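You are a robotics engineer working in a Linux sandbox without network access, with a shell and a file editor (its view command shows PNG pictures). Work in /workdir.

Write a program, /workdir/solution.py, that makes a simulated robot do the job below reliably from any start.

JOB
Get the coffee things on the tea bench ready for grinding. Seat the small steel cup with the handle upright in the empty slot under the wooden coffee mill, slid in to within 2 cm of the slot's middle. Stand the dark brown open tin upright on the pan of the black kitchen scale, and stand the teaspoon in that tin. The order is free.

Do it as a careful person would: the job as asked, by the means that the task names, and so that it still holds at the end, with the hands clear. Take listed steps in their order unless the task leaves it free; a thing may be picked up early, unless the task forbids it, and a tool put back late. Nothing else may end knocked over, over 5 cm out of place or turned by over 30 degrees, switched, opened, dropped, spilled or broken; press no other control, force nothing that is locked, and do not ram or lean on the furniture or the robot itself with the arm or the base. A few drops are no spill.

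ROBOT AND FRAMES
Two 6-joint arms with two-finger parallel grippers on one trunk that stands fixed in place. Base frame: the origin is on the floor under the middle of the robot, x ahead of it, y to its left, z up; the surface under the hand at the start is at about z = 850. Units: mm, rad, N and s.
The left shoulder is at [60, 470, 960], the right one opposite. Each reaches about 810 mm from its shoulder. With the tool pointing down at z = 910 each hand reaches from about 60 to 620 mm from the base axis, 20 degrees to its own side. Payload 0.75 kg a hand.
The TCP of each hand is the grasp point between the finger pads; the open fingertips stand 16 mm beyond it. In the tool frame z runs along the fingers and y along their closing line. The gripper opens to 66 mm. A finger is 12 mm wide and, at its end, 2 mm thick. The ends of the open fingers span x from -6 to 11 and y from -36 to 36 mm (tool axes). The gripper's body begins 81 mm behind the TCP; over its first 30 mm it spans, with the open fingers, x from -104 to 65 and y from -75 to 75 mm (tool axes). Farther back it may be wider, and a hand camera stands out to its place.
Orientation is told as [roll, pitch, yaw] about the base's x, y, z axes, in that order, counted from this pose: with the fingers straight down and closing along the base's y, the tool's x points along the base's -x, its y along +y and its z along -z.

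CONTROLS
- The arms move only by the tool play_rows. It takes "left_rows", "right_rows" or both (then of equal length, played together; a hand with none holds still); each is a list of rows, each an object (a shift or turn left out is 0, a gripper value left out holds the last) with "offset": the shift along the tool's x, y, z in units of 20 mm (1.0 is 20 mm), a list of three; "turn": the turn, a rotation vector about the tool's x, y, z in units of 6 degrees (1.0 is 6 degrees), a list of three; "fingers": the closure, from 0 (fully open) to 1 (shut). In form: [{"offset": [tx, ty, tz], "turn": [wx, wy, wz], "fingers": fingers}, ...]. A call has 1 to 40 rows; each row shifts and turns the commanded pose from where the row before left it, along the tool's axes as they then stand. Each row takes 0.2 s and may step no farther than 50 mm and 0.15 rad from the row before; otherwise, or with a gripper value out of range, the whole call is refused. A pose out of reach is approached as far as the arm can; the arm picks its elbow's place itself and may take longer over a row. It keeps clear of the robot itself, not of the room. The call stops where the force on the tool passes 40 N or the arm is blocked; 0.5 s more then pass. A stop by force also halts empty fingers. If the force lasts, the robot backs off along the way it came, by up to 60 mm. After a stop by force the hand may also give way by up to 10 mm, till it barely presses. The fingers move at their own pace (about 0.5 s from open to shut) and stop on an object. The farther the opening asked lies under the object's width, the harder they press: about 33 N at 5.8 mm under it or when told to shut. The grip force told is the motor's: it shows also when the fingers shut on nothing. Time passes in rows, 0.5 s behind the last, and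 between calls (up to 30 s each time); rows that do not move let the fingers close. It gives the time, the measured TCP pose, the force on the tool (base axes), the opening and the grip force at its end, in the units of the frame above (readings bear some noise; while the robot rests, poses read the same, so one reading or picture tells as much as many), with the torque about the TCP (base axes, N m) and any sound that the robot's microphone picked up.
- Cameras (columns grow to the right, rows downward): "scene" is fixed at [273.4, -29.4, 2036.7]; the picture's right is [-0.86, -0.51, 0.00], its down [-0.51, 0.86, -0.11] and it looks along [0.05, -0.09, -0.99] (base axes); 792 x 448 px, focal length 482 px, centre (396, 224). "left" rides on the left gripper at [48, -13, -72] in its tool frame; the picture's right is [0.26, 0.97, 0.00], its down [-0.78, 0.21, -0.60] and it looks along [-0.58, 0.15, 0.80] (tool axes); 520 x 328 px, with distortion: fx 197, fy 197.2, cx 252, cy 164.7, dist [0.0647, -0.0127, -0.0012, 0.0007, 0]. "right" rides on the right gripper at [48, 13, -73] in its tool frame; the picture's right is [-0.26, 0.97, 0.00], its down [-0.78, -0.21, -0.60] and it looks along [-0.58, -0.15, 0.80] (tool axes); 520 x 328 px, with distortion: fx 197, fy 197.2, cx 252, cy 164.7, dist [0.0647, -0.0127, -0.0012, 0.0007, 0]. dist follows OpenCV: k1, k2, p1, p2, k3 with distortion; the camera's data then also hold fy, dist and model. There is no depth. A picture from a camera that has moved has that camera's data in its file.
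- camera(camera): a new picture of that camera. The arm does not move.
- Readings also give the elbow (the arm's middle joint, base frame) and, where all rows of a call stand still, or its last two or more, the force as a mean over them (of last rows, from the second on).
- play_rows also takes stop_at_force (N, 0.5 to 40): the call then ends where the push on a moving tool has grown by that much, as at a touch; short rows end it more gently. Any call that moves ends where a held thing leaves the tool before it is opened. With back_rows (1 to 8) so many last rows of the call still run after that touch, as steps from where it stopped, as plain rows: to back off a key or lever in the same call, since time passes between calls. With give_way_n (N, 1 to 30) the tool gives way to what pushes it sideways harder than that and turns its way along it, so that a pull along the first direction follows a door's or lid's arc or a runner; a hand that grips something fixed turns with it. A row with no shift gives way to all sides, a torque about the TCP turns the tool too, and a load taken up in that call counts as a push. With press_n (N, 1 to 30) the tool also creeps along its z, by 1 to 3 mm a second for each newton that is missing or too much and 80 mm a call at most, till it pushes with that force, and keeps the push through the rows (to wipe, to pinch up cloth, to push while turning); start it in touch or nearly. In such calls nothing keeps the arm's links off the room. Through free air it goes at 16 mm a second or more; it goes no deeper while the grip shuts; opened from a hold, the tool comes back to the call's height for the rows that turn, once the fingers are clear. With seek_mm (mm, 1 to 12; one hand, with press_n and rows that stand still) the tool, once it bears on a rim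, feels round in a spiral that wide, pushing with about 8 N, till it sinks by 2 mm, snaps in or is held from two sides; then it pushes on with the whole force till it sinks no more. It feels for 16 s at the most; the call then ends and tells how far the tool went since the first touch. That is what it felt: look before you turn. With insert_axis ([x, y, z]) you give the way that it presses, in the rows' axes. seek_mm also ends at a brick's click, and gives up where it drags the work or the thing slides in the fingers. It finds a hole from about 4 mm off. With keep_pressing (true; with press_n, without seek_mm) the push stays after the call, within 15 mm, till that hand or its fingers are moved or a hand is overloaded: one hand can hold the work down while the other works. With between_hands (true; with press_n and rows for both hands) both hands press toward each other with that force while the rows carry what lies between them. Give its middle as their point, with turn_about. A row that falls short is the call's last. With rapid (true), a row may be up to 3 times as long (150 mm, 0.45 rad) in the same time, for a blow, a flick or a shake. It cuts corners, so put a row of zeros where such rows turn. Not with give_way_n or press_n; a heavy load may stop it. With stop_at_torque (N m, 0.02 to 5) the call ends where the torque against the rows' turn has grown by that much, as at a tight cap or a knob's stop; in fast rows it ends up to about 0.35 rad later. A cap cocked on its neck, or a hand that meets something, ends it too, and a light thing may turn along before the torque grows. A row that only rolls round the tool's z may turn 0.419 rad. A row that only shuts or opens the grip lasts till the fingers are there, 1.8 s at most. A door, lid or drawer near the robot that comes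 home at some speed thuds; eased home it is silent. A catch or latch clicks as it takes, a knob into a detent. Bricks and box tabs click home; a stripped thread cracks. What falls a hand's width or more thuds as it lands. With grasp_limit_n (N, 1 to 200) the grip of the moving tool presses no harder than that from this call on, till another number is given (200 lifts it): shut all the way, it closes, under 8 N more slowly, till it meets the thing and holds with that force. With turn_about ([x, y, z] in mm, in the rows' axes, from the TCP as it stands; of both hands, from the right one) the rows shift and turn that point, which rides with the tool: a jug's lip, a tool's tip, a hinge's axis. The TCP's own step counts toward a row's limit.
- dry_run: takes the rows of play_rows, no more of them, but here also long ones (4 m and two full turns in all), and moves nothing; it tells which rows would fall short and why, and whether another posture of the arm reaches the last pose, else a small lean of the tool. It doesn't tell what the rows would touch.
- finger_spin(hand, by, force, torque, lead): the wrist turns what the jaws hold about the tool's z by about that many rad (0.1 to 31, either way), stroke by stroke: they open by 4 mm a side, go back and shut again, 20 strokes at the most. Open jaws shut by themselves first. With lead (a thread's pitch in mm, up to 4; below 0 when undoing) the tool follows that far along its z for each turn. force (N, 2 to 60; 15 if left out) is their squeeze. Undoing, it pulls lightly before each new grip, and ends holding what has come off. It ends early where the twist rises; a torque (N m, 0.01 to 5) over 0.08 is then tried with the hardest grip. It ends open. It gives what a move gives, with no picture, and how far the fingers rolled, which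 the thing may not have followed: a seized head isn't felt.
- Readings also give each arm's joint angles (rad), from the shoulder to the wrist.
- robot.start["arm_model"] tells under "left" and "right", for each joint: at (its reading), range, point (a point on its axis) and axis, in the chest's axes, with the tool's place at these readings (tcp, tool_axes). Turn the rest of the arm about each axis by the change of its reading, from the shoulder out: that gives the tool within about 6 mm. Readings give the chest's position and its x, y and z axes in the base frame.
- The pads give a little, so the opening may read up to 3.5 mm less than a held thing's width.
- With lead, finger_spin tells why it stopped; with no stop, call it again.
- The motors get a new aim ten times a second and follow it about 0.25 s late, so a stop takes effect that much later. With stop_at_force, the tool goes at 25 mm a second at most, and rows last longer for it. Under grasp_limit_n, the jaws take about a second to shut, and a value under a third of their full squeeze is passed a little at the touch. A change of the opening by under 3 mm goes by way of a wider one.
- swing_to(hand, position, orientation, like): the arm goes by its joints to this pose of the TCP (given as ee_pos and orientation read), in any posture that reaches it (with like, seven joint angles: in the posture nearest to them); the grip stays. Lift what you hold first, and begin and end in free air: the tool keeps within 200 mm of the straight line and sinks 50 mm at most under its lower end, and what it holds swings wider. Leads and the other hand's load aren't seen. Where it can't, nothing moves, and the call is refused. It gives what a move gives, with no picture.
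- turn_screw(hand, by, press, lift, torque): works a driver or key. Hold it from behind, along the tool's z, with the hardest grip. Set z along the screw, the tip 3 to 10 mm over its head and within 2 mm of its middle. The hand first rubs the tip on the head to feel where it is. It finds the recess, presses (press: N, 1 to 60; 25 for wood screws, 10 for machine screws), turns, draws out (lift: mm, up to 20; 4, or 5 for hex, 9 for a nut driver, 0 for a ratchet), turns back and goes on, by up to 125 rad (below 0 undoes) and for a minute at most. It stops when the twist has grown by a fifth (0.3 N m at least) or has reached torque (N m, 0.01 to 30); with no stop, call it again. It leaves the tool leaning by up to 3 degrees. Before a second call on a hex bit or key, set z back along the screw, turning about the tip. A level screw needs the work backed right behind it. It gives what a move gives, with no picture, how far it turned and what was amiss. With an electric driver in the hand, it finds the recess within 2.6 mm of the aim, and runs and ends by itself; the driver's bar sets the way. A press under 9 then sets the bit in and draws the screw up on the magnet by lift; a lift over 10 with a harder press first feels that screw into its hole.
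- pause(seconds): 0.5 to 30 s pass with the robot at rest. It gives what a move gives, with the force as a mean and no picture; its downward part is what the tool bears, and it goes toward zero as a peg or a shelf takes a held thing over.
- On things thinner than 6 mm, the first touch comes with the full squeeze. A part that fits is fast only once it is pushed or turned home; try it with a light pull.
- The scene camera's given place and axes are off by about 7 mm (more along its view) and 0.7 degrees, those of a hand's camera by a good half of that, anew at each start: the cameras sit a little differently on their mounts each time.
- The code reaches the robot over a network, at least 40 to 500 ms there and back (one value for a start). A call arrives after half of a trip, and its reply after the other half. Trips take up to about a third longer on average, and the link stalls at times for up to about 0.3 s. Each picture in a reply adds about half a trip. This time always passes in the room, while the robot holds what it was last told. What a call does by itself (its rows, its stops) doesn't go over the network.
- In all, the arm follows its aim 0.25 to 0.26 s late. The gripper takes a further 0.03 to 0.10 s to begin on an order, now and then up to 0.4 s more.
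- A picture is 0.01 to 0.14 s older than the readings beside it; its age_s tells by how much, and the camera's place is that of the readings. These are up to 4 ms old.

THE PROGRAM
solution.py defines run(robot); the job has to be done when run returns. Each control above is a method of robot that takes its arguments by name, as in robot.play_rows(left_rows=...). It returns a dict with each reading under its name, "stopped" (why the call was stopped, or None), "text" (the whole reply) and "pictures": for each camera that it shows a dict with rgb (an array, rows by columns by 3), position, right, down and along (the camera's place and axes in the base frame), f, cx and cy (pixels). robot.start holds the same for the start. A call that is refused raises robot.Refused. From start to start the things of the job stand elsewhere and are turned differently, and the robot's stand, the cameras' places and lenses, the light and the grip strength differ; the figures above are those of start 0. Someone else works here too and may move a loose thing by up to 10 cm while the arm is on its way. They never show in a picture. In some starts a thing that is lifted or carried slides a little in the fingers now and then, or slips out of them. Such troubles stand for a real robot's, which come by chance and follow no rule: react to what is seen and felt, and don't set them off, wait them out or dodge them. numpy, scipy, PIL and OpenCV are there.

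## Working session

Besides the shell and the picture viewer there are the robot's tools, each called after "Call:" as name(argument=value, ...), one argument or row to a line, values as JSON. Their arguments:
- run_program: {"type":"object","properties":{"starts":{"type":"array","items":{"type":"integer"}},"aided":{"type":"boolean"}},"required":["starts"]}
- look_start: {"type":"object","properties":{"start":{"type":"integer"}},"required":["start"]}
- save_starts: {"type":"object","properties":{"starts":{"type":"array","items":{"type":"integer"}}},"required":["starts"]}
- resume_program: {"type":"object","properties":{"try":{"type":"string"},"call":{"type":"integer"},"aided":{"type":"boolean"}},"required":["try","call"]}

Start 0 reads:
time: 0.0
left_ee_pos: [300.3, 470.6, 1160.9]
left_orientation: [0.0, 0.007, -0.001]
left_wrist_force: [-0.9, 0.1, -0.8]
left_wrist_torque: [0.0, -0.01, 0.03]
left_gripper_width: 66.1
left_grip_force: 0.1
left_joint angles: [-0.002, -0.333, 0.0, 1.573, 0.0, 1.909, -0.003]
left_elbow: [18.0, 470.0, 1262.9]
right_ee_pos: [283.8, -307.9, 1165.3]
right_orientation: [-0.005, 0.005, 0.002]
right_wrist_force: [0.7, 0.3, 0.2]
right_wrist_torque: [-0.02, 0.0, -0.01]
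right_gripper_width: 66.1
right_grip_force: 0.0
right_joint angles: [0.627, -0.211, 0.0, 1.445, 0.0, 1.916, 0.625]
right_elbow: [56.0, -473.1, 1265.9]
chest position: [0.1, 0.1, 959.9]
chest axes: [[1.0, 0.0, 0.0], [0.0, 1.0, 0.0], [0.0, 0.0, 1.0]]
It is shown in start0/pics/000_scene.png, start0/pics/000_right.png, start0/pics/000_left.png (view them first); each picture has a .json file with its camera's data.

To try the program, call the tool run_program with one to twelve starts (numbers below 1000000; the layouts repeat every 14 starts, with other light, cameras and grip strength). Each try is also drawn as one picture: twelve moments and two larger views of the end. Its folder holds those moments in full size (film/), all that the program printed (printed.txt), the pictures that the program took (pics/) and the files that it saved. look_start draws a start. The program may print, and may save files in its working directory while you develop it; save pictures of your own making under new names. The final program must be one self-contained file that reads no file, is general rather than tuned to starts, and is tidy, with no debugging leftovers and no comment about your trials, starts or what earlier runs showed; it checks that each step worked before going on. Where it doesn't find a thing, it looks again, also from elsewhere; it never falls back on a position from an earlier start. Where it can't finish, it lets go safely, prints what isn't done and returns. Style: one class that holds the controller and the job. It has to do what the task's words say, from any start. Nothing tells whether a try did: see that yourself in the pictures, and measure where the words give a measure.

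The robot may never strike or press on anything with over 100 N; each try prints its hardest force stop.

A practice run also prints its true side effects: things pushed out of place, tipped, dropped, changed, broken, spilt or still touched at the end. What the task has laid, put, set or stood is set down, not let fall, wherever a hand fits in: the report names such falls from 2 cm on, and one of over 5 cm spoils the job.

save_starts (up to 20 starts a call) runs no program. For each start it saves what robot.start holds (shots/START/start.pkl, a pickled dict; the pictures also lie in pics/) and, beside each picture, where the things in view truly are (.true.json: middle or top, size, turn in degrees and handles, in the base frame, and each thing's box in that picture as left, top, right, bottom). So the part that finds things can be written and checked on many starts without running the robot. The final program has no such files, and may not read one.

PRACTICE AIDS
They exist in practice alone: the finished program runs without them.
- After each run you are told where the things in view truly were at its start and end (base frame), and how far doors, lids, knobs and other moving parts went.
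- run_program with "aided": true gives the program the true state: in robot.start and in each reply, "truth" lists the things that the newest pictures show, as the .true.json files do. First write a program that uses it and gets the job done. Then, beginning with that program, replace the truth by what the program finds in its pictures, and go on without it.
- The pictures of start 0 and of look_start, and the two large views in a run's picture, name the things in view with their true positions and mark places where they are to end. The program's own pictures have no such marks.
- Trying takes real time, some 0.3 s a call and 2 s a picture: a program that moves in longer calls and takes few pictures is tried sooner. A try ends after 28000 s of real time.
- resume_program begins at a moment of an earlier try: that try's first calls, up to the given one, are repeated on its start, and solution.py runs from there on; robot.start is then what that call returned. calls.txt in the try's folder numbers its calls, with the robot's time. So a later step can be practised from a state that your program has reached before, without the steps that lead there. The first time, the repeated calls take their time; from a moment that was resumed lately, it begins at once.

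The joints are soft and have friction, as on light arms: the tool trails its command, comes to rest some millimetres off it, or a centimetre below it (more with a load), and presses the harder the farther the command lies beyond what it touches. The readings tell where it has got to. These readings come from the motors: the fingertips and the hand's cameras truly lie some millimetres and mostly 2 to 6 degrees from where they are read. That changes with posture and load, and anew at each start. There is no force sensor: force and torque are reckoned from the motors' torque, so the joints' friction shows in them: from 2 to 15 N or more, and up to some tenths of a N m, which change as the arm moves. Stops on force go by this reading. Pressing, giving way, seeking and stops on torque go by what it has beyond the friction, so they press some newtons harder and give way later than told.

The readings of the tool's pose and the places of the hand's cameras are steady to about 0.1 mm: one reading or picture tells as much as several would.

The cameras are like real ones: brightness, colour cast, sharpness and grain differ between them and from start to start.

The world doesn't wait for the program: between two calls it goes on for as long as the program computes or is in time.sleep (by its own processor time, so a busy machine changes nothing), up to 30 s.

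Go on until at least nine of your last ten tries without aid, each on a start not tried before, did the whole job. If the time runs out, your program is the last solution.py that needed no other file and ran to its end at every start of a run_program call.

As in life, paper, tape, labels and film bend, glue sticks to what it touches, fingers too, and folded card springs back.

```bash
cd /workdir; ls -laR . | head -50; cat start0/pics/*.json; nproc; free -g; python3 -c "import cv2, numpy, scipy; print(cv2.__version__, numpy.__version__, scipy.__version__)"; pip list 2>/dev/null
```

```text
.:
total 16
drwxr-xr-x  4 agent agent 4096 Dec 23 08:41 .
drwxr-xr-x 22 root  root  4096 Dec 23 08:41 ..
drwxr-xr-x  2 agent agent 4096 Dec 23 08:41 pics
drwxr-xr-x  3 agent agent 4096 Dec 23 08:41 start0

./pics:
total 8
drwxr-xr-x 2 agent agent 4096 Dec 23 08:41 .
drwxr-xr-x 4 agent agent 4096 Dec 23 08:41 ..

./start0:
total 12
drwxr-xr-x 3 agent agent 4096 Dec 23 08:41 .
drwxr-xr-x 4 agent agent 4096 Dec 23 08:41 ..
drwxr-xr-x 2 agent agent 4096 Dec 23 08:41 pics

./start0/pics:
total 980
drwxr-xr-x 2 agent agent   4096 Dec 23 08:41 .
drwxr-xr-x 3 agent agent   4096 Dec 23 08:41 ..
-rw-r--r-- 1 agent agent    274 Jan  1  1970 000_left.json
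-rw-r--r-- 1 agent agent 203270 Jan  1  1970 000_left.png
-rw-r--r-- 1 agent agent    278 Jan  1  1970 000_right.json
-rw-r--r-- 1 agent agent 252444 Jan  1  1970 000_right.png
-rw-r--r-- 1 agent agent    195 Jan  1  1970 000_scene.json
-rw-r--r-- 1 agent agent 520564 Jan  1  1970 000_scene.png
{"position": [252.6, 457.8, 1233.8], "right": [-0.2544, 0.9672, 0.0017], "down": [0.7798, 0.2041, 0.5918], "along": [0.572, 0.1519, -0.8061], "f": 197.0, "cx": 252.0, "cy": 164.7, "fy": 197.2, "dist": [0.0647, -0.0127, -0.0012, 0.0007, 0], "model": "radial", "age_s": 0.029}{"position": [236.5, -294.8, 1238.9], "right": [0.2551, 0.9669, -0.0065], "down": [0.7791, -0.2016, 0.5936], "along": [0.5727, -0.1565, -0.8048], "f": 197.0, "cx": 252.0, "cy": 164.7, "fy": 197.2, "dist": [0.0647, -0.0127, -0.0012, 0.0007, 0], "model": "radial", "age_s": 0.025}{"position": [273.4, -29.4, 2036.7], "right": [-0.8612, -0.5083, 0.0], "down": [-0.5053, 0.8561, -0.108], "along": [0.0549, -0.093, -0.9942], "f": 482.0, "cx": 396.0, "cy": 224.0, "age_s": 0.049}2
               total        used        free      shared  buff/cache   available
Mem:               3           0           3           0           0           3
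Swap:              0           0           0
4.12.0 2.3.5 1.16.1
```

View /workdir/start0/pics/000_scene.png

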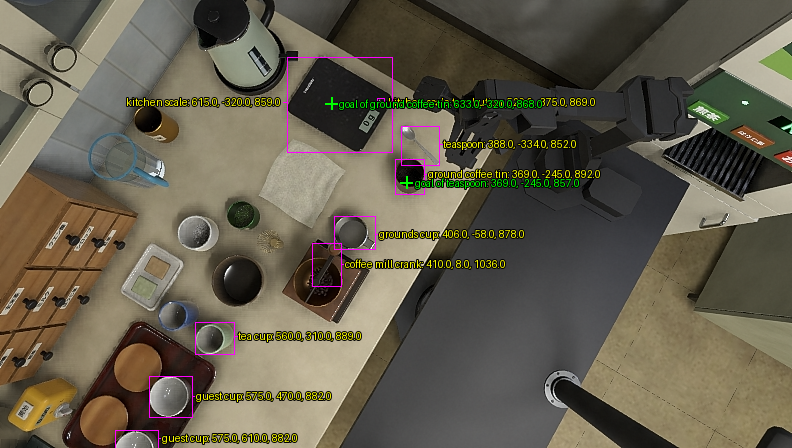

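View /workdir/start0/pics/000_right.png

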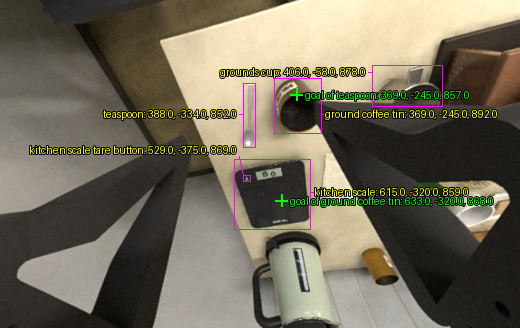

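View /workdir/start0/pics/000_left.png

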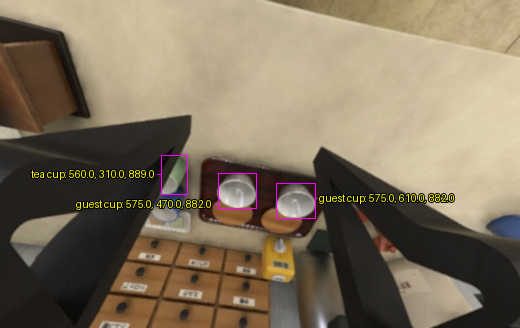

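Call:
save_starts(
  starts=[0,1,2,3,4,5,6,7,8,9,10,11,12,13],
)

```text
shots/0: start.pkl, pics/000_scene.true.json, pics/000_right.true.json, pics/000_left.true.json
shots/1: start.pkl, pics/000_scene.true.json, pics/000_right.true.json, pics/000_left.true.json
shots/2: start.pkl, pics/000_scene.true.json, pics/000_right.true.json, pics/000_left.true.json
shots/3: start.pkl, pics/000_scene.true.json, pics/000_right.true.json, pics/000_left.true.json
shots/4: start.pkl, pics/000_scene.true.json, pics/000_right.true.json, pics/000_left.true.json
shots/5: start.pkl, pics/000_scene.true.json, pics/000_right.true.json, pics/000_left.true.json
shots/6: start.pkl, pics/000_scene.true.json, pics/000_right.true.json, pics/000_left.true.json
shots/7: start.pkl, pics/000_scene.true.json, pics/000_right.true.json, pics/000_left.true.json
shots/8: start.pkl, pics/000_scene.true.json, pics/000_right.true.json, pics/000_left.true.json
shots/9: start.pkl, pics/000_scene.true.json, pics/000_right.true.json, pics/000_left.true.json
shots/10: start.pkl, pics/000_scene.true.json, pics/000_right.true.json, pics/000_left.true.json
shots/11: start.pkl, pics/000_scene.true.json, pics/000_right.true.json, pics/000_left.true.json
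shots/12: start.pkl, pics/000_scene.true.json, pics/000_right.true.json, pics/000_left.true.json
shots/13: start.pkl, pics/000_scene.true.json, pics/000_right.true.json, pics/000_left.true.json
```

```bash
cd /workdir; ls -R shots/0; for c in scene right left; do cat shots/0/pics/000_$c.true.json; echo; done; python3 -c "
import pickle,pprint
s=pickle.load(open('shots/0/start.pkl','rb'))
for k,v in s.items():
    if k=='pictures':
        for c,p in v.items():
            print(c,{a:(b if a!='rgb' else b.shape) for a,b in p.items()})
    else: print(k, ':', v)
"
```

```text
shots/0:
pics
start.pkl

shots/0/pics:
000_left.json
000_left.png
000_left.true.json
000_right.json
000_right.png
000_right.true.json
000_scene.json
000_scene.png
000_scene.true.json
{"time_s": 0.0, "things": [{"name": "grounds cup", "centre": [406.0, -58.0, 878.0], "size": [80.0, 100.0, 55.0], "yaw": -90.0, "tilt": 0, "foot_top_z": [850.0, 905.0], "handles": [[366.0, -58.0, 890.0]], "box": [334, 216, 375, 249]}, {"name": "ground coffee tin", "centre": [369.0, -245.0, 892.0], "size": [68.0, 68.0, 85.0], "yaw": 56.0, "tilt": 0, "foot_top_z": [850.0, 935.0], "box": [395, 159, 424, 194]}, {"name": "kitchen scale pan", "top": [633.0, -320.0, 868.0], "size": [146.0, 140.0], "yaw": -90.0}, {"name": "teaspoon", "centre": [388.0, -334.0, 852.0], "size": [129.0, 24.0, 7.0], "yaw": -16.0, "tilt": 3, "foot_top_z": [846.0, 858.0], "box": [401, 126, 439, 165]}, {"name": "coffee mill crank", "centre": [410.0, 8.0, 1036.0], "handles": [[410.0, -8.0, 1046.0]], "moves": "turns", "axis": [0.0, 0.0, -1.0], "pivot": [410.0, 70.0, 1015.0], "now": -0.0, "shut_open": [0.0, 360.0], "box": [312, 243, 341, 286]}, {"name": "kitchen scale tare button", "centre": [529.0, -375.0, 869.0], "handles": [[529.0, -375.0, 871.0]], "moves":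 "slides", "axis": [0.0, 0.0, -1.0], "now": -0.0, "shut_open": [0.0, 2.0], "box": [377, 98, 384, 106]}, {"name": "guest cup", "centre": [575.0, 470.0, 882.0], "size": [88.0, 84.0, 55.0], "yaw": -90.0, "tilt": 0, "foot_top_z": [855.0, 910.0], "box": [149, 376, 192, 417]}, {"name": "tea cup", "centre": [560.0, 310.0, 889.0], "size": [66.0, 63.0, 78.0], "yaw": -90.0, "tilt": 0, "foot_top_z": [850.0, 928.0], "box": [195, 322, 234, 354]}, {"name": "guest cup", "centre": [575.0, 610.0, 882.0], "size": [88.0, 84.0, 55.0], "yaw": -90.0, "tilt": 0, "foot_top_z": [855.0, 910.0], "box": [115, 430, 158, 448]}, {"name": "kitchen scale", "centre": [615.0, -320.0, 859.0], "size": [170.0, 220.0, 18.0], "yaw": -90.0, "tilt": 0, "foot_top_z": [850.0, 868.0], "box": [287, 57, 392, 152]}]}
{"time_s": 0.0, "things": [{"name": "grounds cup", "centre": [406.0, -58.0, 878.0], "size": [80.0, 100.0, 55.0], "yaw": -90.0, "tilt": 0, "foot_top_z": [850.0, 905.0], "handles": [[366.0, -58.0, 890.0]], "box": [372, 65, 442, 106]}, {"name": "ground coffee tin", "centre": [369.0, -245.0, 892.0], "size": [68.0, 68.0, 85.0], "yaw": 56.0, "tilt": 0, "foot_top_z": [850.0, 935.0], "box": [274, 78, 321, 133]}, {"name": "kitchen scale pan", "top": [633.0, -320.0, 868.0], "size": [146.0, 140.0], "yaw": -90.0}, {"name": "teaspoon", "centre": [388.0, -334.0, 852.0], "size": [129.0, 24.0, 7.0], "yaw": -16.0, "tilt": 3, "foot_top_z": [846.0, 858.0], "box": [243, 83, 255, 147]}, {"name": "coffee mill crank", "centre": [410.0, 8.0, 1036.0], "handles": [[410.0, -8.0, 1046.0]], "moves": "turns", "axis": [0.0, 0.0, -1.0], "pivot": [410.0, 70.0, 1015.0], "now": -0.0, "shut_open": [0.0, 360.0]}, {"name": "kitchen scale tare button", "centre": [529.0, -375.0, 869.0], "handles": [[529.0, -375.0, 871.0]], "moves": "slides", "axis":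 [0.0, 0.0, -1.0], "now": -0.0, "shut_open": [0.0, 2.0], "box": [243, 175, 250, 181]}, {"name": "guest cup", "centre": [575.0, 470.0, 882.0], "size": [88.0, 84.0, 55.0], "yaw": -90.0, "tilt": 0, "foot_top_z": [855.0, 910.0]}, {"name": "tea cup", "centre": [560.0, 310.0, 889.0], "size": [66.0, 63.0, 78.0], "yaw": -90.0, "tilt": 0, "foot_top_z": [850.0, 928.0]}, {"name": "guest cup", "centre": [575.0, 610.0, 882.0], "size": [88.0, 84.0, 55.0], "yaw": -90.0, "tilt": 0, "foot_top_z": [855.0, 910.0]}, {"name": "kitchen scale", "centre": [615.0, -320.0, 859.0], "size": [170.0, 220.0, 18.0], "yaw": -90.0, "tilt": 0, "foot_top_z": [850.0, 868.0], "box": [234, 159, 310, 229]}]}
{"time_s": 0.0, "things": [{"name": "grounds cup", "centre": [406.0, -58.0, 878.0], "size": [80.0, 100.0, 55.0], "yaw": -90.0, "tilt": 0, "foot_top_z": [850.0, 905.0], "handles": [[366.0, -58.0, 890.0]]}, {"name": "ground coffee tin", "centre": [369.0, -245.0, 892.0], "size": [68.0, 68.0, 85.0], "yaw": 56.0, "tilt": 0, "foot_top_z": [850.0, 935.0]}, {"name": "kitchen scale pan", "top": [633.0, -320.0, 868.0], "size": [146.0, 140.0], "yaw": -90.0}, {"name": "teaspoon", "centre": [388.0, -334.0, 852.0], "size": [129.0, 24.0, 7.0], "yaw": -16.0, "tilt": 3, "foot_top_z": [846.0, 858.0]}, {"name": "coffee mill crank", "centre": [410.0, 8.0, 1036.0], "handles": [[410.0, -8.0, 1046.0]], "moves": "turns", "axis": [0.0, 0.0, -1.0], "pivot": [410.0, 70.0, 1015.0], "now": -0.0, "shut_open": [0.0, 360.0]}, {"name": "kitchen scale tare button", "centre": [529.0, -375.0, 869.0], "handles": [[529.0, -375.0, 871.0]], "moves": "slides", "axis": [0.0, 0.0, -1.0], "now": -0.0, "shut_open": [0.0, 2.0]}, {"name": "guest cup", "centre": [575.0, 470.0, 882.0], "size": [88.0, 84.0, 55.0], "yaw": -90.0, "tilt": 0, "foot_top_z": [855.0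, 910.0], "box": [218, 173, 256, 208]}, {"name": "tea cup", "centre": [560.0, 310.0, 889.0], "size": [66.0, 63.0, 78.0], "yaw": -90.0, "tilt": 0, "foot_top_z": [850.0, 928.0], "box": [161, 155, 187, 194]}, {"name": "guest cup", "centre": [575.0, 610.0, 882.0], "size": [88.0, 84.0, 55.0], "yaw": -90.0, "tilt": 0, "foot_top_z": [855.0, 910.0], "box": [276, 183, 315, 218]}, {"name": "kitchen scale", "centre": [615.0, -320.0, 859.0], "size": [170.0, 220.0, 18.0], "yaw": -90.0, "tilt": 0, "foot_top_z": [850.0, 868.0]}]}
stopped : None
text : time: 0.0
left_ee_pos: [300.3, 470.6, 1160.9]
left_orientation: [0.0, 0.007, -0.001]
left_wrist_force: [-0.9, 0.1, -0.8]
left_wrist_torque: [0.0, -0.01, 0.03]
left_gripper_width: 66.1
left_grip_force: 0.1
left_joint angles: [-0.002, -0.333, 0.0, 1.573, 0.0, 1.909, -0.003]
left_elbow: [18.0, 470.0, 1262.9]
right_ee_pos: [283.8, -307.9, 1165.3]
right_orientation: [-0.005, 0.005, 0.002]
right_wrist_force: [0.7, 0.3, 0.2]
right_wrist_torque: [-0.02, 0.0, -0.01]
right_gripper_width: 66.1
right_grip_force: 0.0
right_joint angles: [0.627, -0.211, 0.0, 1.445, 0.0, 1.916, 0.625]
right_elbow: [56.0, -473.1, 1265.9]
chest position: [0.1, 0.1, 959.9]
chest axes: [[1.0, 0.0, 0.0], [0.0, 1.0, 0.0], [0.0, 0.0, 1.0]]
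time : 0.0
left_ee_pos : [300.3, 470.6, 1160.9]
left_orientation : [0.0, 0.007, -0.001]
left_wrist_force : [-0.9, 0.1, -0.8]
left_wrist_torque : [0.0, -0.01, 0.03]
left_gripper_width : 66.1
left_grip_force : 0.1
left_joint angles : [-0.002, -0.333, 0.0, 1.573, 0.0, 1.909, -0.003]
left_elbow : [18.0, 470.0, 1262.9]
right_ee_pos : [283.8, -307.9, 1165.3]
right_orientation : [-0.005, 0.005, 0.002]
right_wrist_force : [0.7, 0.3, 0.2]
right_wrist_torque : [-0.02, 0.0, -0.01]
right_gripper_width : 66.1
right_grip_force : 0.0
right_joint angles : [0.627, -0.211, 0.0, 1.445, 0.0, 1.916, 0.625]
right_elbow : [56.0, -473.1, 1265.9]
chest position : [0.1, 0.1, 959.9]
chest axes : [[1.0, 0.0, 0.0], [0.0, 1.0, 0.0], [0.0, 0.0, 1.0]]
scene {'position': array([ 273.4,  -29.4, 2036.7]), 'right': array([-0.8612, -0.5083,  0.    ]), 'down': array([-0.5053,  0.8561, -0.108 ]), 'along': array([ 0.0549, -0.093 , -0.9942]), 'f': 482.0, 'cx': 396.0, 'cy': 224.0, 'age_s': 0.049, 'rgb': (448, 792, 3)}
right {'position': array([ 236.5, -294.8, 1238.9]), 'right': array([ 0.2551,  0.9669, -0.0065]), 'down': array([ 0.7791, -0.2016,  0.5936]), 'along': array([ 0.5727, -0.1565, -0.8048]), 'f': 197.0, 'cx': 252.0, 'cy': 164.7, 'fy': 197.2, 'dist': array([ 0.0647, -0.0127, -0.0012,  0.0007,  0.    ]), 'model': 'radial', 'age_s': 0.025, 'rgb': (328, 520, 3)}
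left {'position': array([ 252.6,  457.8, 1233.8]), 'right': array([-0.2544,  0.9672,  0.0017]), 'down': array([0.7798, 0.2041, 0.5918]), 'along': array([ 0.572 ,  0.1519, -0.8061]), 'f': 197.0, 'cx': 252.0, 'cy': 164.7, 'fy': 197.2, 'dist': array([ 0.0647, -0.0127, -0.0012,  0.0007,  0.    ]), 'model': 'radial', 'age_s': 0.029, 'rgb': (328, 520, 3)}
arm_model : {'left': {'at': [-0.00209, -0.33353, 0.0, 1.57289, 0.00017, 1.90974, -0.00419], 'range': [[-3.05433, 3.05433], [-1.81514, 1.22173], [0.0, 0.0], [0.03491, 3.10669], [-3.05433, 3.05433], [-1.8326, 2.19911], [-3.05433, 3.05433]], 'point': [[60.0, 470.0, -48.0], [60.0, 470.0, 0.0], [60.0, 470.0, 0.0], [18.1, 469.9, 303.0], [207.2, 470.3, 368.0], [301.7, 470.5, 400.6], [301.0, 470.5, 295.8]], 'axis': [[0.0, 0.0, -1.0], [-0.002, 1.0, 0.0], [0.0, 0.0, 0.0], [-0.002, 1.0, 0.0], [-0.9456, -0.0019, -0.3254], [-0.002, 1.0, -0.0001], [0.0075, 0.0002, 1.0]], 'slides': [False, False, False, False, False, False, False], 'tcp': [300.3, 470.5, 200.8], 'tool_axes': [[-1.0, 0.0015, 0.0067], [0.0015, 1.0, -0.0002], [-0.0067, -0.0002, -1.0]]}, 'right': {'at': [0.62745, -0.21188, 0.0, 1.44548, -0.0007, 1.91672, 0.62518], 'range': [[-3.05433, 3.05433], [-1.81514, 1.22173], [0.0, 0.0], [0.03491, 3.10669], [-3.05433, 3.05433], [-1.8326, 2.19911], [-3.05433, 3.05433]], 'point': [[60.0, -470.0, -48.1], [60.0, -470.0, 0.0], [60.0, -470.0, 0.0], [56.1, -472.8, 305.8], [208.9, -362.1, 372.0], [285.3, -306.7, 405.1], [284.6, -307.2, 300.3]], 'axis': [[0.0, 0.0, 1.0], [-0.587, 0.8096, 0.0], [0.0, 0.0, 0.0], [-0.587, 0.8096, 0.0], [0.764, 0.554, 0.3308], [-0.5868, 0.8097, -0.0007], [-0.0067, -0.0057, -1.0]], 'slides': [False, False, False, False, False, False, False], 'tcp': [284.0, -307.8, 205.3], 'tool_axes': [[-1.0, -0.0011, 0.0059], [-0.0011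, 1.0, -0.0057], [-0.0059, -0.0057, -1.0]]}}
```

```bash
cd /workdir; cat > show_truth.py <<'E'
import json,pickle,sys,numpy as np
for s in sys.argv[1:]:
    st=pickle.load(open(f'shots/{s}/start.pkl','rb'))
    t=json.load(open(f'shots/{s}/pics/000_scene.true.json'))['things']
    print('==',s,'L',st['left_ee_pos'],'R',st['right_ee_pos'], st['right_orientation'],'cam',st['pictures']['scene']['position'], st['pictures']['scene']['f'],st['pictures']['scene']['rgb'].shape, st['chest position'])
    for o in t:
        if o['name'] in('guest cup','tea cup'): continue
        print('  ',o['name'],o.get('centre',o.get('top')),o.get('size'),o.get('yaw'),o.get('handles'),o.get('pivot',''),o.get('foot_top_z',''))
E
python3 show_truth.py $(seq 0 13)
python3 -c "
from PIL import Image
for k in range(0,14,4):
    im=Image.new('RGB',(1584,896))
    for i in range(4):
        if k+i<14: im.paste(Image.open(f'shots/{k+i}/pics/000_scene.png'),((i%2)*792,(i//2)*448))
    im.save(f'/tmp/m{k}.png')
"
```

```text
== 0 L [300.3, 470.6, 1160.9] R [283.8, -307.9, 1165.3] [-0.005, 0.005, 0.002] cam [ 273.4  -29.4 2036.7] 482.0 (448, 792, 3) [0.1, 0.1, 959.9]
   grounds cup [406.0, -58.0, 878.0] [80.0, 100.0, 55.0] -90.0 [[366.0, -58.0, 890.0]]  [850.0, 905.0]
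   ground coffee tin [369.0, -245.0, 892.0] [68.0, 68.0, 85.0] 56.0 None  [850.0, 935.0]
   kitchen scale pan [633.0, -320.0, 868.0] [146.0, 140.0] -90.0 None  
   teaspoon [388.0, -334.0, 852.0] [129.0, 24.0, 7.0] -16.0 None  [846.0, 858.0]
   coffee mill crank [410.0, 8.0, 1036.0] None None [[410.0, -8.0, 1046.0]] [410.0, 70.0, 1015.0] 
   kitchen scale tare button [529.0, -375.0, 869.0] None None [[529.0, -375.0, 871.0]]  
   kitchen scale [615.0, -320.0, 859.0] [170.0, 220.0, 18.0] -90.0 None  [850.0, 868.0]
== 1 L [300.2, 469.4, 1158.3] R [355.8, -371.1, 1150.3] [-0.003, 0.007, 0.002] cam [ 189.1 -212.  1986.6] 615.4 (448, 792, 3) [-0.1, -0.2, 960.0]
   grounds cup [419.0, -81.0, 878.0] [80.0, 100.0, 55.0] -90.0 [[379.0, -81.0, 890.0]]  [850.0, 905.0]
   ground coffee tin [376.0, -248.0, 892.0] [68.0, 68.0, 85.0] 108.0 None  [850.0, 935.0]
   kitchen scale pan [683.0, -320.0, 868.0] [146.0, 140.0] -90.0 None  
   teaspoon [352.0, -389.0, 852.0] [129.0, 24.0, 7.0] -18.0 None  [846.0, 858.0]
   kitchen scale tare button [579.0, -375.0, 869.0] None None [[579.0, -375.0, 871.0]]  
   coffee mill crank [460.0, 8.0, 1036.0] None None [[460.0, -8.0, 1046.0]] [460.0, 70.0, 1015.0] 
   kitchen scale [665.0, -320.0, 859.0] [170.0, 220.0, 18.0] -90.0 None  [850.0, 868.0]
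== 2 L [396.7, 469.4, 1117.7] R [396.9, -440.7, 1122.1] [0.0, 0.009, 0.0] cam [  13.2   -9.7 2293.5] 615.4 (448, 792, 3) [0.1, -0.2, 960.0]
   grounds cup [440.0, -207.0, 878.0] [80.0, 100.0, 55.0] -90.0 [[400.0, -207.0, 890.0]]  [850.0, 905.0]
   ground coffee tin [435.0, -358.0, 892.0] [68.0, 68.0, 85.0] 15.0 None  [850.0, 935.0]
   kitchen scale pan [633.0, -320.0, 868.0] [146.0, 140.0] -90.0 None  
   teaspoon [336.0, -384.0, 852.0] [129.0, 24.0, 7.0] 81.0 None  [846.0, 858.0]
   kitchen scale tare button [529.0, -375.0, 869.0] None None [[529.0, -375.0, 871.0]]  
   kitchen scale [615.0, -320.0, 859.0] [170.0, 220.0, 18.0] -90.0 None  [850.0, 868.0]
   serving tray [635.0, 540.0, 859.0] [330.0, 240.0, 18.0] -90.0 None  [850.0, 868.0]
   wooden saucer [685.0, 470.0, 863.0] [112.0, 107.0, 16.0] -90.0 None  [855.0, 871.0]
   wooden saucer [685.0, 610.0, 863.0] [112.0, 107.0, 16.0] -90.0 None  [855.0, 871.0]
   matcha bowl [580.0, 170.0, 885.0] [120.0, 114.0, 71.0] -90.0 None  [850.0, 921.0]
== 3 L [300.5, 470.3, 1158.5] R [291.9, -386.3, 1185.1] [-0.003, 0.004, 0.002] cam [ 271.4  225.  2007.3] 576.4 (448, 792, 3) [0.0, 0.1, 960.2]
   grounds cup [342.0, -59.0, 878.0] [80.0, 100.0, 55.0] -90.0 [[302.0, -59.0, 890.0]]  [850.0, 905.0]
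   ground coffee tin [374.0, -281.0, 892.0] [68.0, 68.0, 85.0] -177.0 None  [850.0, 935.0]
   kitchen scale pan [633.0, -320.0, 868.0] [146.0, 140.0] -90.0 None  
   teaspoon [368.0, -399.0, 852.0] [129.0, 24.0, 7.0] -15.0 None  [846.0, 858.0]
   kitchen scale tare button [529.0, -375.0, 869.0] None None [[529.0, -375.0, 871.0]]  
   coffee mill crank [410.0, 8.0, 1036.0] None None [[410.0, -8.0, 1046.0]] [410.0, 70.0, 1015.0] 
== 4 L [396.8, 470.6, 1119.9] R [357.3, -467.3, 1122.9] [0.002, 0.007, 0.001] cam [ 169.3   26.8 2002.1] 569.1 (448, 792, 3) [0.1, -0.2, 960.0]
   grounds cup [312.0, -192.0, 878.0] [80.0, 100.0, 55.0] -90.0 [[272.0, -192.0, 890.0]]  [850.0, 905.0]
   ground coffee tin [436.0, -221.0, 892.0] [68.0, 68.0, 85.0] 63.0 None  [850.0, 935.0]
   kitchen scale pan [633.0, -320.0, 868.0] [146.0, 140.0] -90.0 None  
   teaspoon [384.0, -366.0, 852.0] [129.0, 24.0, 7.0] -93.0 None  [846.0, 858.0]
   kitchen scale tare button [529.0, -375.0, 869.0] None None [[529.0, -375.0, 871.0]]  
   serving tray [635.0, 540.0, 859.0] [330.0, 240.0, 18.0] -90.0 None  [850.0, 868.0]
   wooden saucer [685.0, 470.0, 863.0] [112.0, 107.0, 16.0] -90.0 None  [855.0, 871.0]
   kitchen scale [615.0, -320.0, 859.0] [170.0, 220.0, 18.0] -90.0 None  [850.0, 868.0]
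   wooden saucer [685.0, 610.0, 863.0] [112.0, 107.0, 16.0] -90.0 None  [855.0, 871.0]
   matcha bowl [580.0, 170.0, 885.0] [120.0, 114.0, 71.0] -90.0 None  [850.0, 921.0]
== 5 L [300.5, 470.5, 1158.1] R [300.4, -345.4, 1199.9] [-0.005, 0.007, 0.002] cam [ 118.4   23.7 1998.7] 527.7 (448, 792, 3) [-0.1, -0.1, 960.1]
   grounds cup [357.0, -87.0, 878.0] [80.0, 100.0, 55.0] -90.0 [[317.0, -87.0, 890.0]]  [850.0, 905.0]
   ground coffee tin [469.0, -382.0, 892.0] [68.0, 68.0, 85.0] 85.0 None  [850.0, 935.0]
   kitchen scale pan [683.0, -320.0, 868.0] [146.0, 140.0] -90.0 None  
   teaspoon [354.0, -211.0, 852.0] [129.0, 24.0, 7.0] 5.0 None  [846.0, 858.0]
   coffee mill crank [460.0, 8.0, 1036.0] None None [[460.0, -8.0, 1046.0]] [460.0, 70.0, 1015.0] 
   kitchen scale tare button [579.0, -375.0, 869.0] None None [[579.0, -375.0, 871.0]]  
== 6 L [300.2, 470.2, 1157.4] R [344.1, -408.8, 1161.2] [0.0, 0.007, 0.0] cam [ 252.5  -29.8 2003.7] 523.5 (448, 792, 3) [0.0, 0.1, 960.0]
   grounds cup [496.0, -142.0, 878.0] [80.0, 100.0, 55.0] -90.0 [[456.0, -142.0, 890.0]]  [850.0, 905.0]
   ground coffee tin [486.0, -281.0, 892.0] [68.0, 68.0, 85.0] 126.0 None  [850.0, 935.0]
   kitchen scale pan [683.0, -320.0, 868.0] [146.0, 140.0] -90.0 None  
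   teaspoon [349.0, -298.0, 852.0] [129.0, 24.0, 7.0] 132.0 None  [846.0, 858.0]
   kitchen scale tare button [579.0, -375.0, 869.0] None None [[579.0, -375.0, 871.0]]  
   kitchen scale [665.0, -320.0, 859.0] [170.0, 220.0, 18.0] -90.0 None  [850.0, 868.0]
== 7 L [397.0, 470.7, 1117.4] R [314.7, -275.9, 1122.5] [-0.005, 0.005, 0.0] cam [ 343.1  205.3 2027.7] 605.8 (448, 792, 3) [0.2, -0.2, 959.8]
   grounds cup [418.0, -63.0, 878.0] [80.0, 100.0, 55.0] -90.0 [[378.0, -63.0, 890.0]]  [850.0, 905.0]
   ground coffee tin [477.0, -268.0, 892.0] [68.0, 68.0, 85.0] -103.0 None  [850.0, 935.0]
   kitchen scale pan [683.0, -320.0, 868.0] [146.0, 140.0] -90.0 None  
   teaspoon [376.0, -236.0, 852.0] [129.0, 24.0, 7.0] 81.0 None  [846.0, 858.0]
   coffee mill crank [460.0, 8.0, 1036.0] None None [[460.0, -8.0, 1046.0]] [460.0, 70.0, 1015.0] 
   kitchen scale tare button [579.0, -375.0, 869.0] None None [[579.0, -375.0, 871.0]]  
   serving tray [685.0, 540.0, 859.0] [330.0, 240.0, 18.0] -90.0 None  [850.0, 868.0]
   wooden saucer [735.0, 470.0, 863.0] [112.0, 107.0, 16.0] -90.0 None  [855.0, 871.0]
   coffee mill [460.0, 70.0, 927.0] [150.0, 150.0, 155.0] -90.0 None  [850.0, 1005.0]
   kitchen scale [665.0, -320.0, 859.0] [170.0, 220.0, 18.0] -90.0 None  [850.0, 868.0]
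   wooden saucer [735.0, 610.0, 863.0] [112.0, 107.0, 16.0] -90.0 None  [855.0, 871.0]
   matcha bowl [630.0, 170.0, 885.0] [120.0, 114.0, 71.0] -90.0 None  [850.0, 921.0]
== 8 L [396.9, 470.6, 1119.0] R [343.2, -346.5, 1122.8] [0.0, 0.009, 0.002] cam [ 250.5  -35.8 2003.2] 508.9 (448, 792, 3) [0.2, -0.1, 959.9]
   grounds cup [506.0, -81.0, 878.0] [80.0, 100.0, 55.0] -90.0 [[466.0, -81.0, 890.0]]  [850.0, 905.0]
   ground coffee tin [450.0, -232.0, 892.0] [68.0, 68.0, 85.0] 105.0 None  [850.0, 935.0]
   kitchen scale pan [683.0, -320.0, 868.0] [146.0, 140.0] -90.0 None  
   teaspoon [417.0, -354.0, 852.0] [129.0, 24.0, 7.0] 72.0 None  [846.0, 858.0]
   kitchen scale tare button [579.0, -375.0, 869.0] None None [[579.0, -375.0, 871.0]]  
   coffee mill crank [460.0, 8.0, 1036.0] None None [[460.0, -8.0, 1046.0]] [460.0, 70.0, 1015.0] 
   serving tray [685.0, 540.0, 859.0] [330.0, 240.0, 18.0] -90.0 None  [850.0, 868.0]
   kitchen scale [665.0, -320.0, 859.0] [170.0, 220.0, 18.0] -90.0 None  [850.0, 868.0]
   wooden saucer [735.0, 470.0, 863.0] [112.0, 107.0, 16.0] -90.0 None  [855.0, 871.0]
   wooden saucer [735.0, 610.0, 863.0] [112.0, 107.0, 16.0] -90.0 None  [855.0, 871.0]
   matcha bowl [630.0, 170.0, 885.0] [120.0, 114.0, 71.0] -90.0 None  [850.0, 921.0]
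== 9 L [397.2, 470.0, 1117.3] R [341.4, -417.9, 1122.2] [-0.003, 0.009, 0.0] cam [ 131.9  174.3 2009.5] 510.6 (448, 792, 3) [0.0, -0.0, 959.9]
   grounds cup [321.0, -44.0, 878.0] [80.0, 100.0, 55.0] -90.0 [[281.0, -44.0, 890.0]]  [850.0, 905.0]
   ground coffee tin [493.0, -300.0, 892.0] [68.0, 68.0, 85.0] 75.0 None  [850.0, 935.0]
   kitchen scale pan [683.0, -320.0, 868.0] [146.0, 140.0] -90.0 None  
   teaspoon [335.0, -369.0, 852.0] [129.0, 24.0, 7.0] -9.0 None  [845.0, 859.0]
   kitchen scale tare button [579.0, -375.0, 869.0] None None [[579.0, -375.0, 871.0]]  
   serving tray [685.0, 540.0, 859.0] [330.0, 240.0, 18.0] -90.0 None  [850.0, 868.0]
   wooden saucer [735.0, 470.0, 863.0] [112.0, 107.0, 16.0] -90.0 None  [855.0, 871.0]
   kitchen scale [665.0, -320.0, 859.0] [170.0, 220.0, 18.0] -90.0 None  [850.0, 868.0]
   wooden saucer [735.0, 610.0, 863.0] [112.0, 107.0, 16.0] -90.0 None  [855.0, 871.0]
   matcha bowl [630.0, 170.0, 885.0] [120.0, 114.0, 71.0] -90.0 None  [850.0, 921.0]
   coffee mill crank [460.0, 8.0, 1036.0] None None [[460.0, -8.0, 1046.0]] [460.0, 70.0, 1015.0] 
== 10 L [397.2, 470.2, 1118.2] R [352.7, -401.4, 1122.9] [0.0, 0.009, 0.0] cam [ 140.5  -60.8 2018.5] 615.4 (448, 792, 3) [-0.2, -0.2, 960.1]
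   grounds cup [319.0, -65.0, 878.0] [80.0, 100.0, 55.0] -90.0 [[279.0, -65.0, 890.0]]  [850.0, 905.0]
   ground coffee tin [431.0, -283.0, 892.0] [68.0, 68.0, 85.0] 74.0 None  [850.0, 935.0]
   kitchen scale pan [633.0, -320.0, 868.0] [146.0, 140.0] -90.0 None  
   teaspoon [397.0, -197.0, 852.0] [129.0, 24.0, 7.0] -173.0 None  [846.0, 858.0]
   kitchen scale tare button [529.0, -375.0, 869.0] None None [[529.0, -375.0, 871.0]]  
   serving tray [635.0, 540.0, 859.0] [330.0, 240.0, 18.0] -90.0 None  [850.0, 868.0]
   kitchen scale [615.0, -320.0, 859.0] [170.0, 220.0, 18.0] -90.0 None  [850.0, 868.0]
   wooden saucer [685.0, 470.0, 863.0] [112.0, 107.0, 16.0] -90.0 None  [855.0, 871.0]
   wooden saucer [685.0, 610.0, 863.0] [112.0, 107.0, 16.0] -90.0 None  [855.0, 871.0]
   matcha bowl [580.0, 170.0, 885.0] [120.0, 114.0, 71.0] -90.0 None  [850.0, 921.0]
   coffee mill crank [410.0, 8.0, 1036.0] None None [[410.0, -8.0, 1046.0]] [410.0, 70.0, 1015.0] 
== 11 L [396.9, 469.3, 1118.6] R [338.8, -340.9, 1123.1] [-0.003, 0.005, 0.0] cam [ 321.9   78.5 2029.8] 529.8 (448, 792, 3) [-0.1, -0.1, 960.1]
   grounds cup [508.0, -86.0, 878.0] [80.0, 100.0, 55.0] -90.0 [[468.0, -86.0, 890.0]]  [850.0, 905.0]
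   ground coffee tin [520.0, -185.0, 892.0] [68.0, 68.0, 85.0] 5.0 None  [850.0, 935.0]
   kitchen scale pan [683.0, -320.0, 868.0] [146.0, 140.0] -90.0 None  
   teaspoon [330.0, -251.0, 852.0] [129.0, 24.0, 7.0] -168.0 None  [846.0, 858.0]
   kitchen scale tare button [579.0, -375.0, 869.0] None None [[579.0, -375.0, 871.0]]  
   coffee mill crank [460.0, 8.0, 1036.0] None None [[460.0, -8.0, 1046.0]] [460.0, 70.0, 1015.0] 
   serving tray [685.0, 540.0, 859.0] [330.0, 240.0, 18.0] -90.0 None  [850.0, 868.0]
   kitchen scale [665.0, -320.0, 859.0] [170.0, 220.0, 18.0] -90.0 None  [850.0, 868.0]
   wooden saucer [735.0, 470.0, 863.0] [112.0, 107.0, 16.0] -90.0 None  [855.0, 871.0]
   wooden saucer [735.0, 610.0, 863.0] [112.0, 107.0, 16.0] -90.0 None  [855.0, 871.0]
   matcha bowl [630.0, 170.0, 885.0] [120.0, 114.0, 71.0] -90.0 None  [850.0, 921.0]
== 12 L [300.4, 469.9, 1157.9] R [270.3, -319.3, 1174.6] [-0.004, 0.007, 0.002] cam [ 352.2   36.1 2052.6] 519.4 (448, 792, 3) [-0.0, -0.0, 960.0]
   grounds cup [448.0, -125.0, 878.0] [80.0, 100.0, 55.0] -90.0 [[408.0, -125.0, 890.0]]  [850.0, 905.0]
   ground coffee tin [467.0, -269.0, 892.0] [68.0, 68.0, 85.0] 177.0 None  [850.0, 935.0]
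   kitchen scale pan [683.0, -370.0, 868.0] [146.0, 140.0] -90.0 None  
   teaspoon [355.0, -283.0, 852.0] [129.0, 24.0, 7.0] 130.0 None  [846.0, 858.0]
   coffee mill crank [460.0, -42.0, 1036.0] None None [[460.0, -58.0, 1046.0]] [460.0, 20.0, 1015.0] 
   kitchen scale tare button [579.0, -425.0, 869.0] None None [[579.0, -425.0, 871.0]]  
== 13 L [396.8, 469.5, 1117.3] R [392.6, -440.6, 1122.3] [-0.002, 0.009, 0.0] cam [ 323.2  115.8 2026.7] 540.2 (448, 792, 3) [0.1, -0.1, 959.9]
   grounds cup [378.0, -89.0, 878.0] [80.0, 100.0, 55.0] -90.0 [[338.0, -89.0, 890.0]]  [850.0, 905.0]
   ground coffee tin [491.0, -242.0, 892.0] [68.0, 68.0, 85.0] -160.0 None  [850.0, 935.0]
   kitchen scale pan [683.0, -320.0, 868.0] [146.0, 140.0] -90.0 None  
   teaspoon [475.0, -414.0, 852.0] [129.0, 24.0, 7.0] -17.0 None  [846.0, 858.0]
   kitchen scale tare button [579.0, -375.0, 869.0] None None [[579.0, -375.0, 871.0]]  
   kitchen scale [665.0, -320.0, 859.0] [170.0, 220.0, 18.0] -90.0 None  [850.0, 868.0]
   serving tray [685.0, 540.0, 859.0] [330.0, 240.0, 18.0] -90.0 None  [850.0, 868.0]
   wooden saucer [735.0, 470.0, 863.0] [112.0, 107.0, 16.0] -90.0 None  [855.0, 871.0]
   wooden saucer [735.0, 610.0, 863.0] [112.0, 107.0, 16.0] -90.0 None  [855.0, 871.0]
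   matcha bowl [630.0, 170.0, 885.0] [120.0, 114.0, 71.0] -90.0 None  [850.0, 921.0]
```

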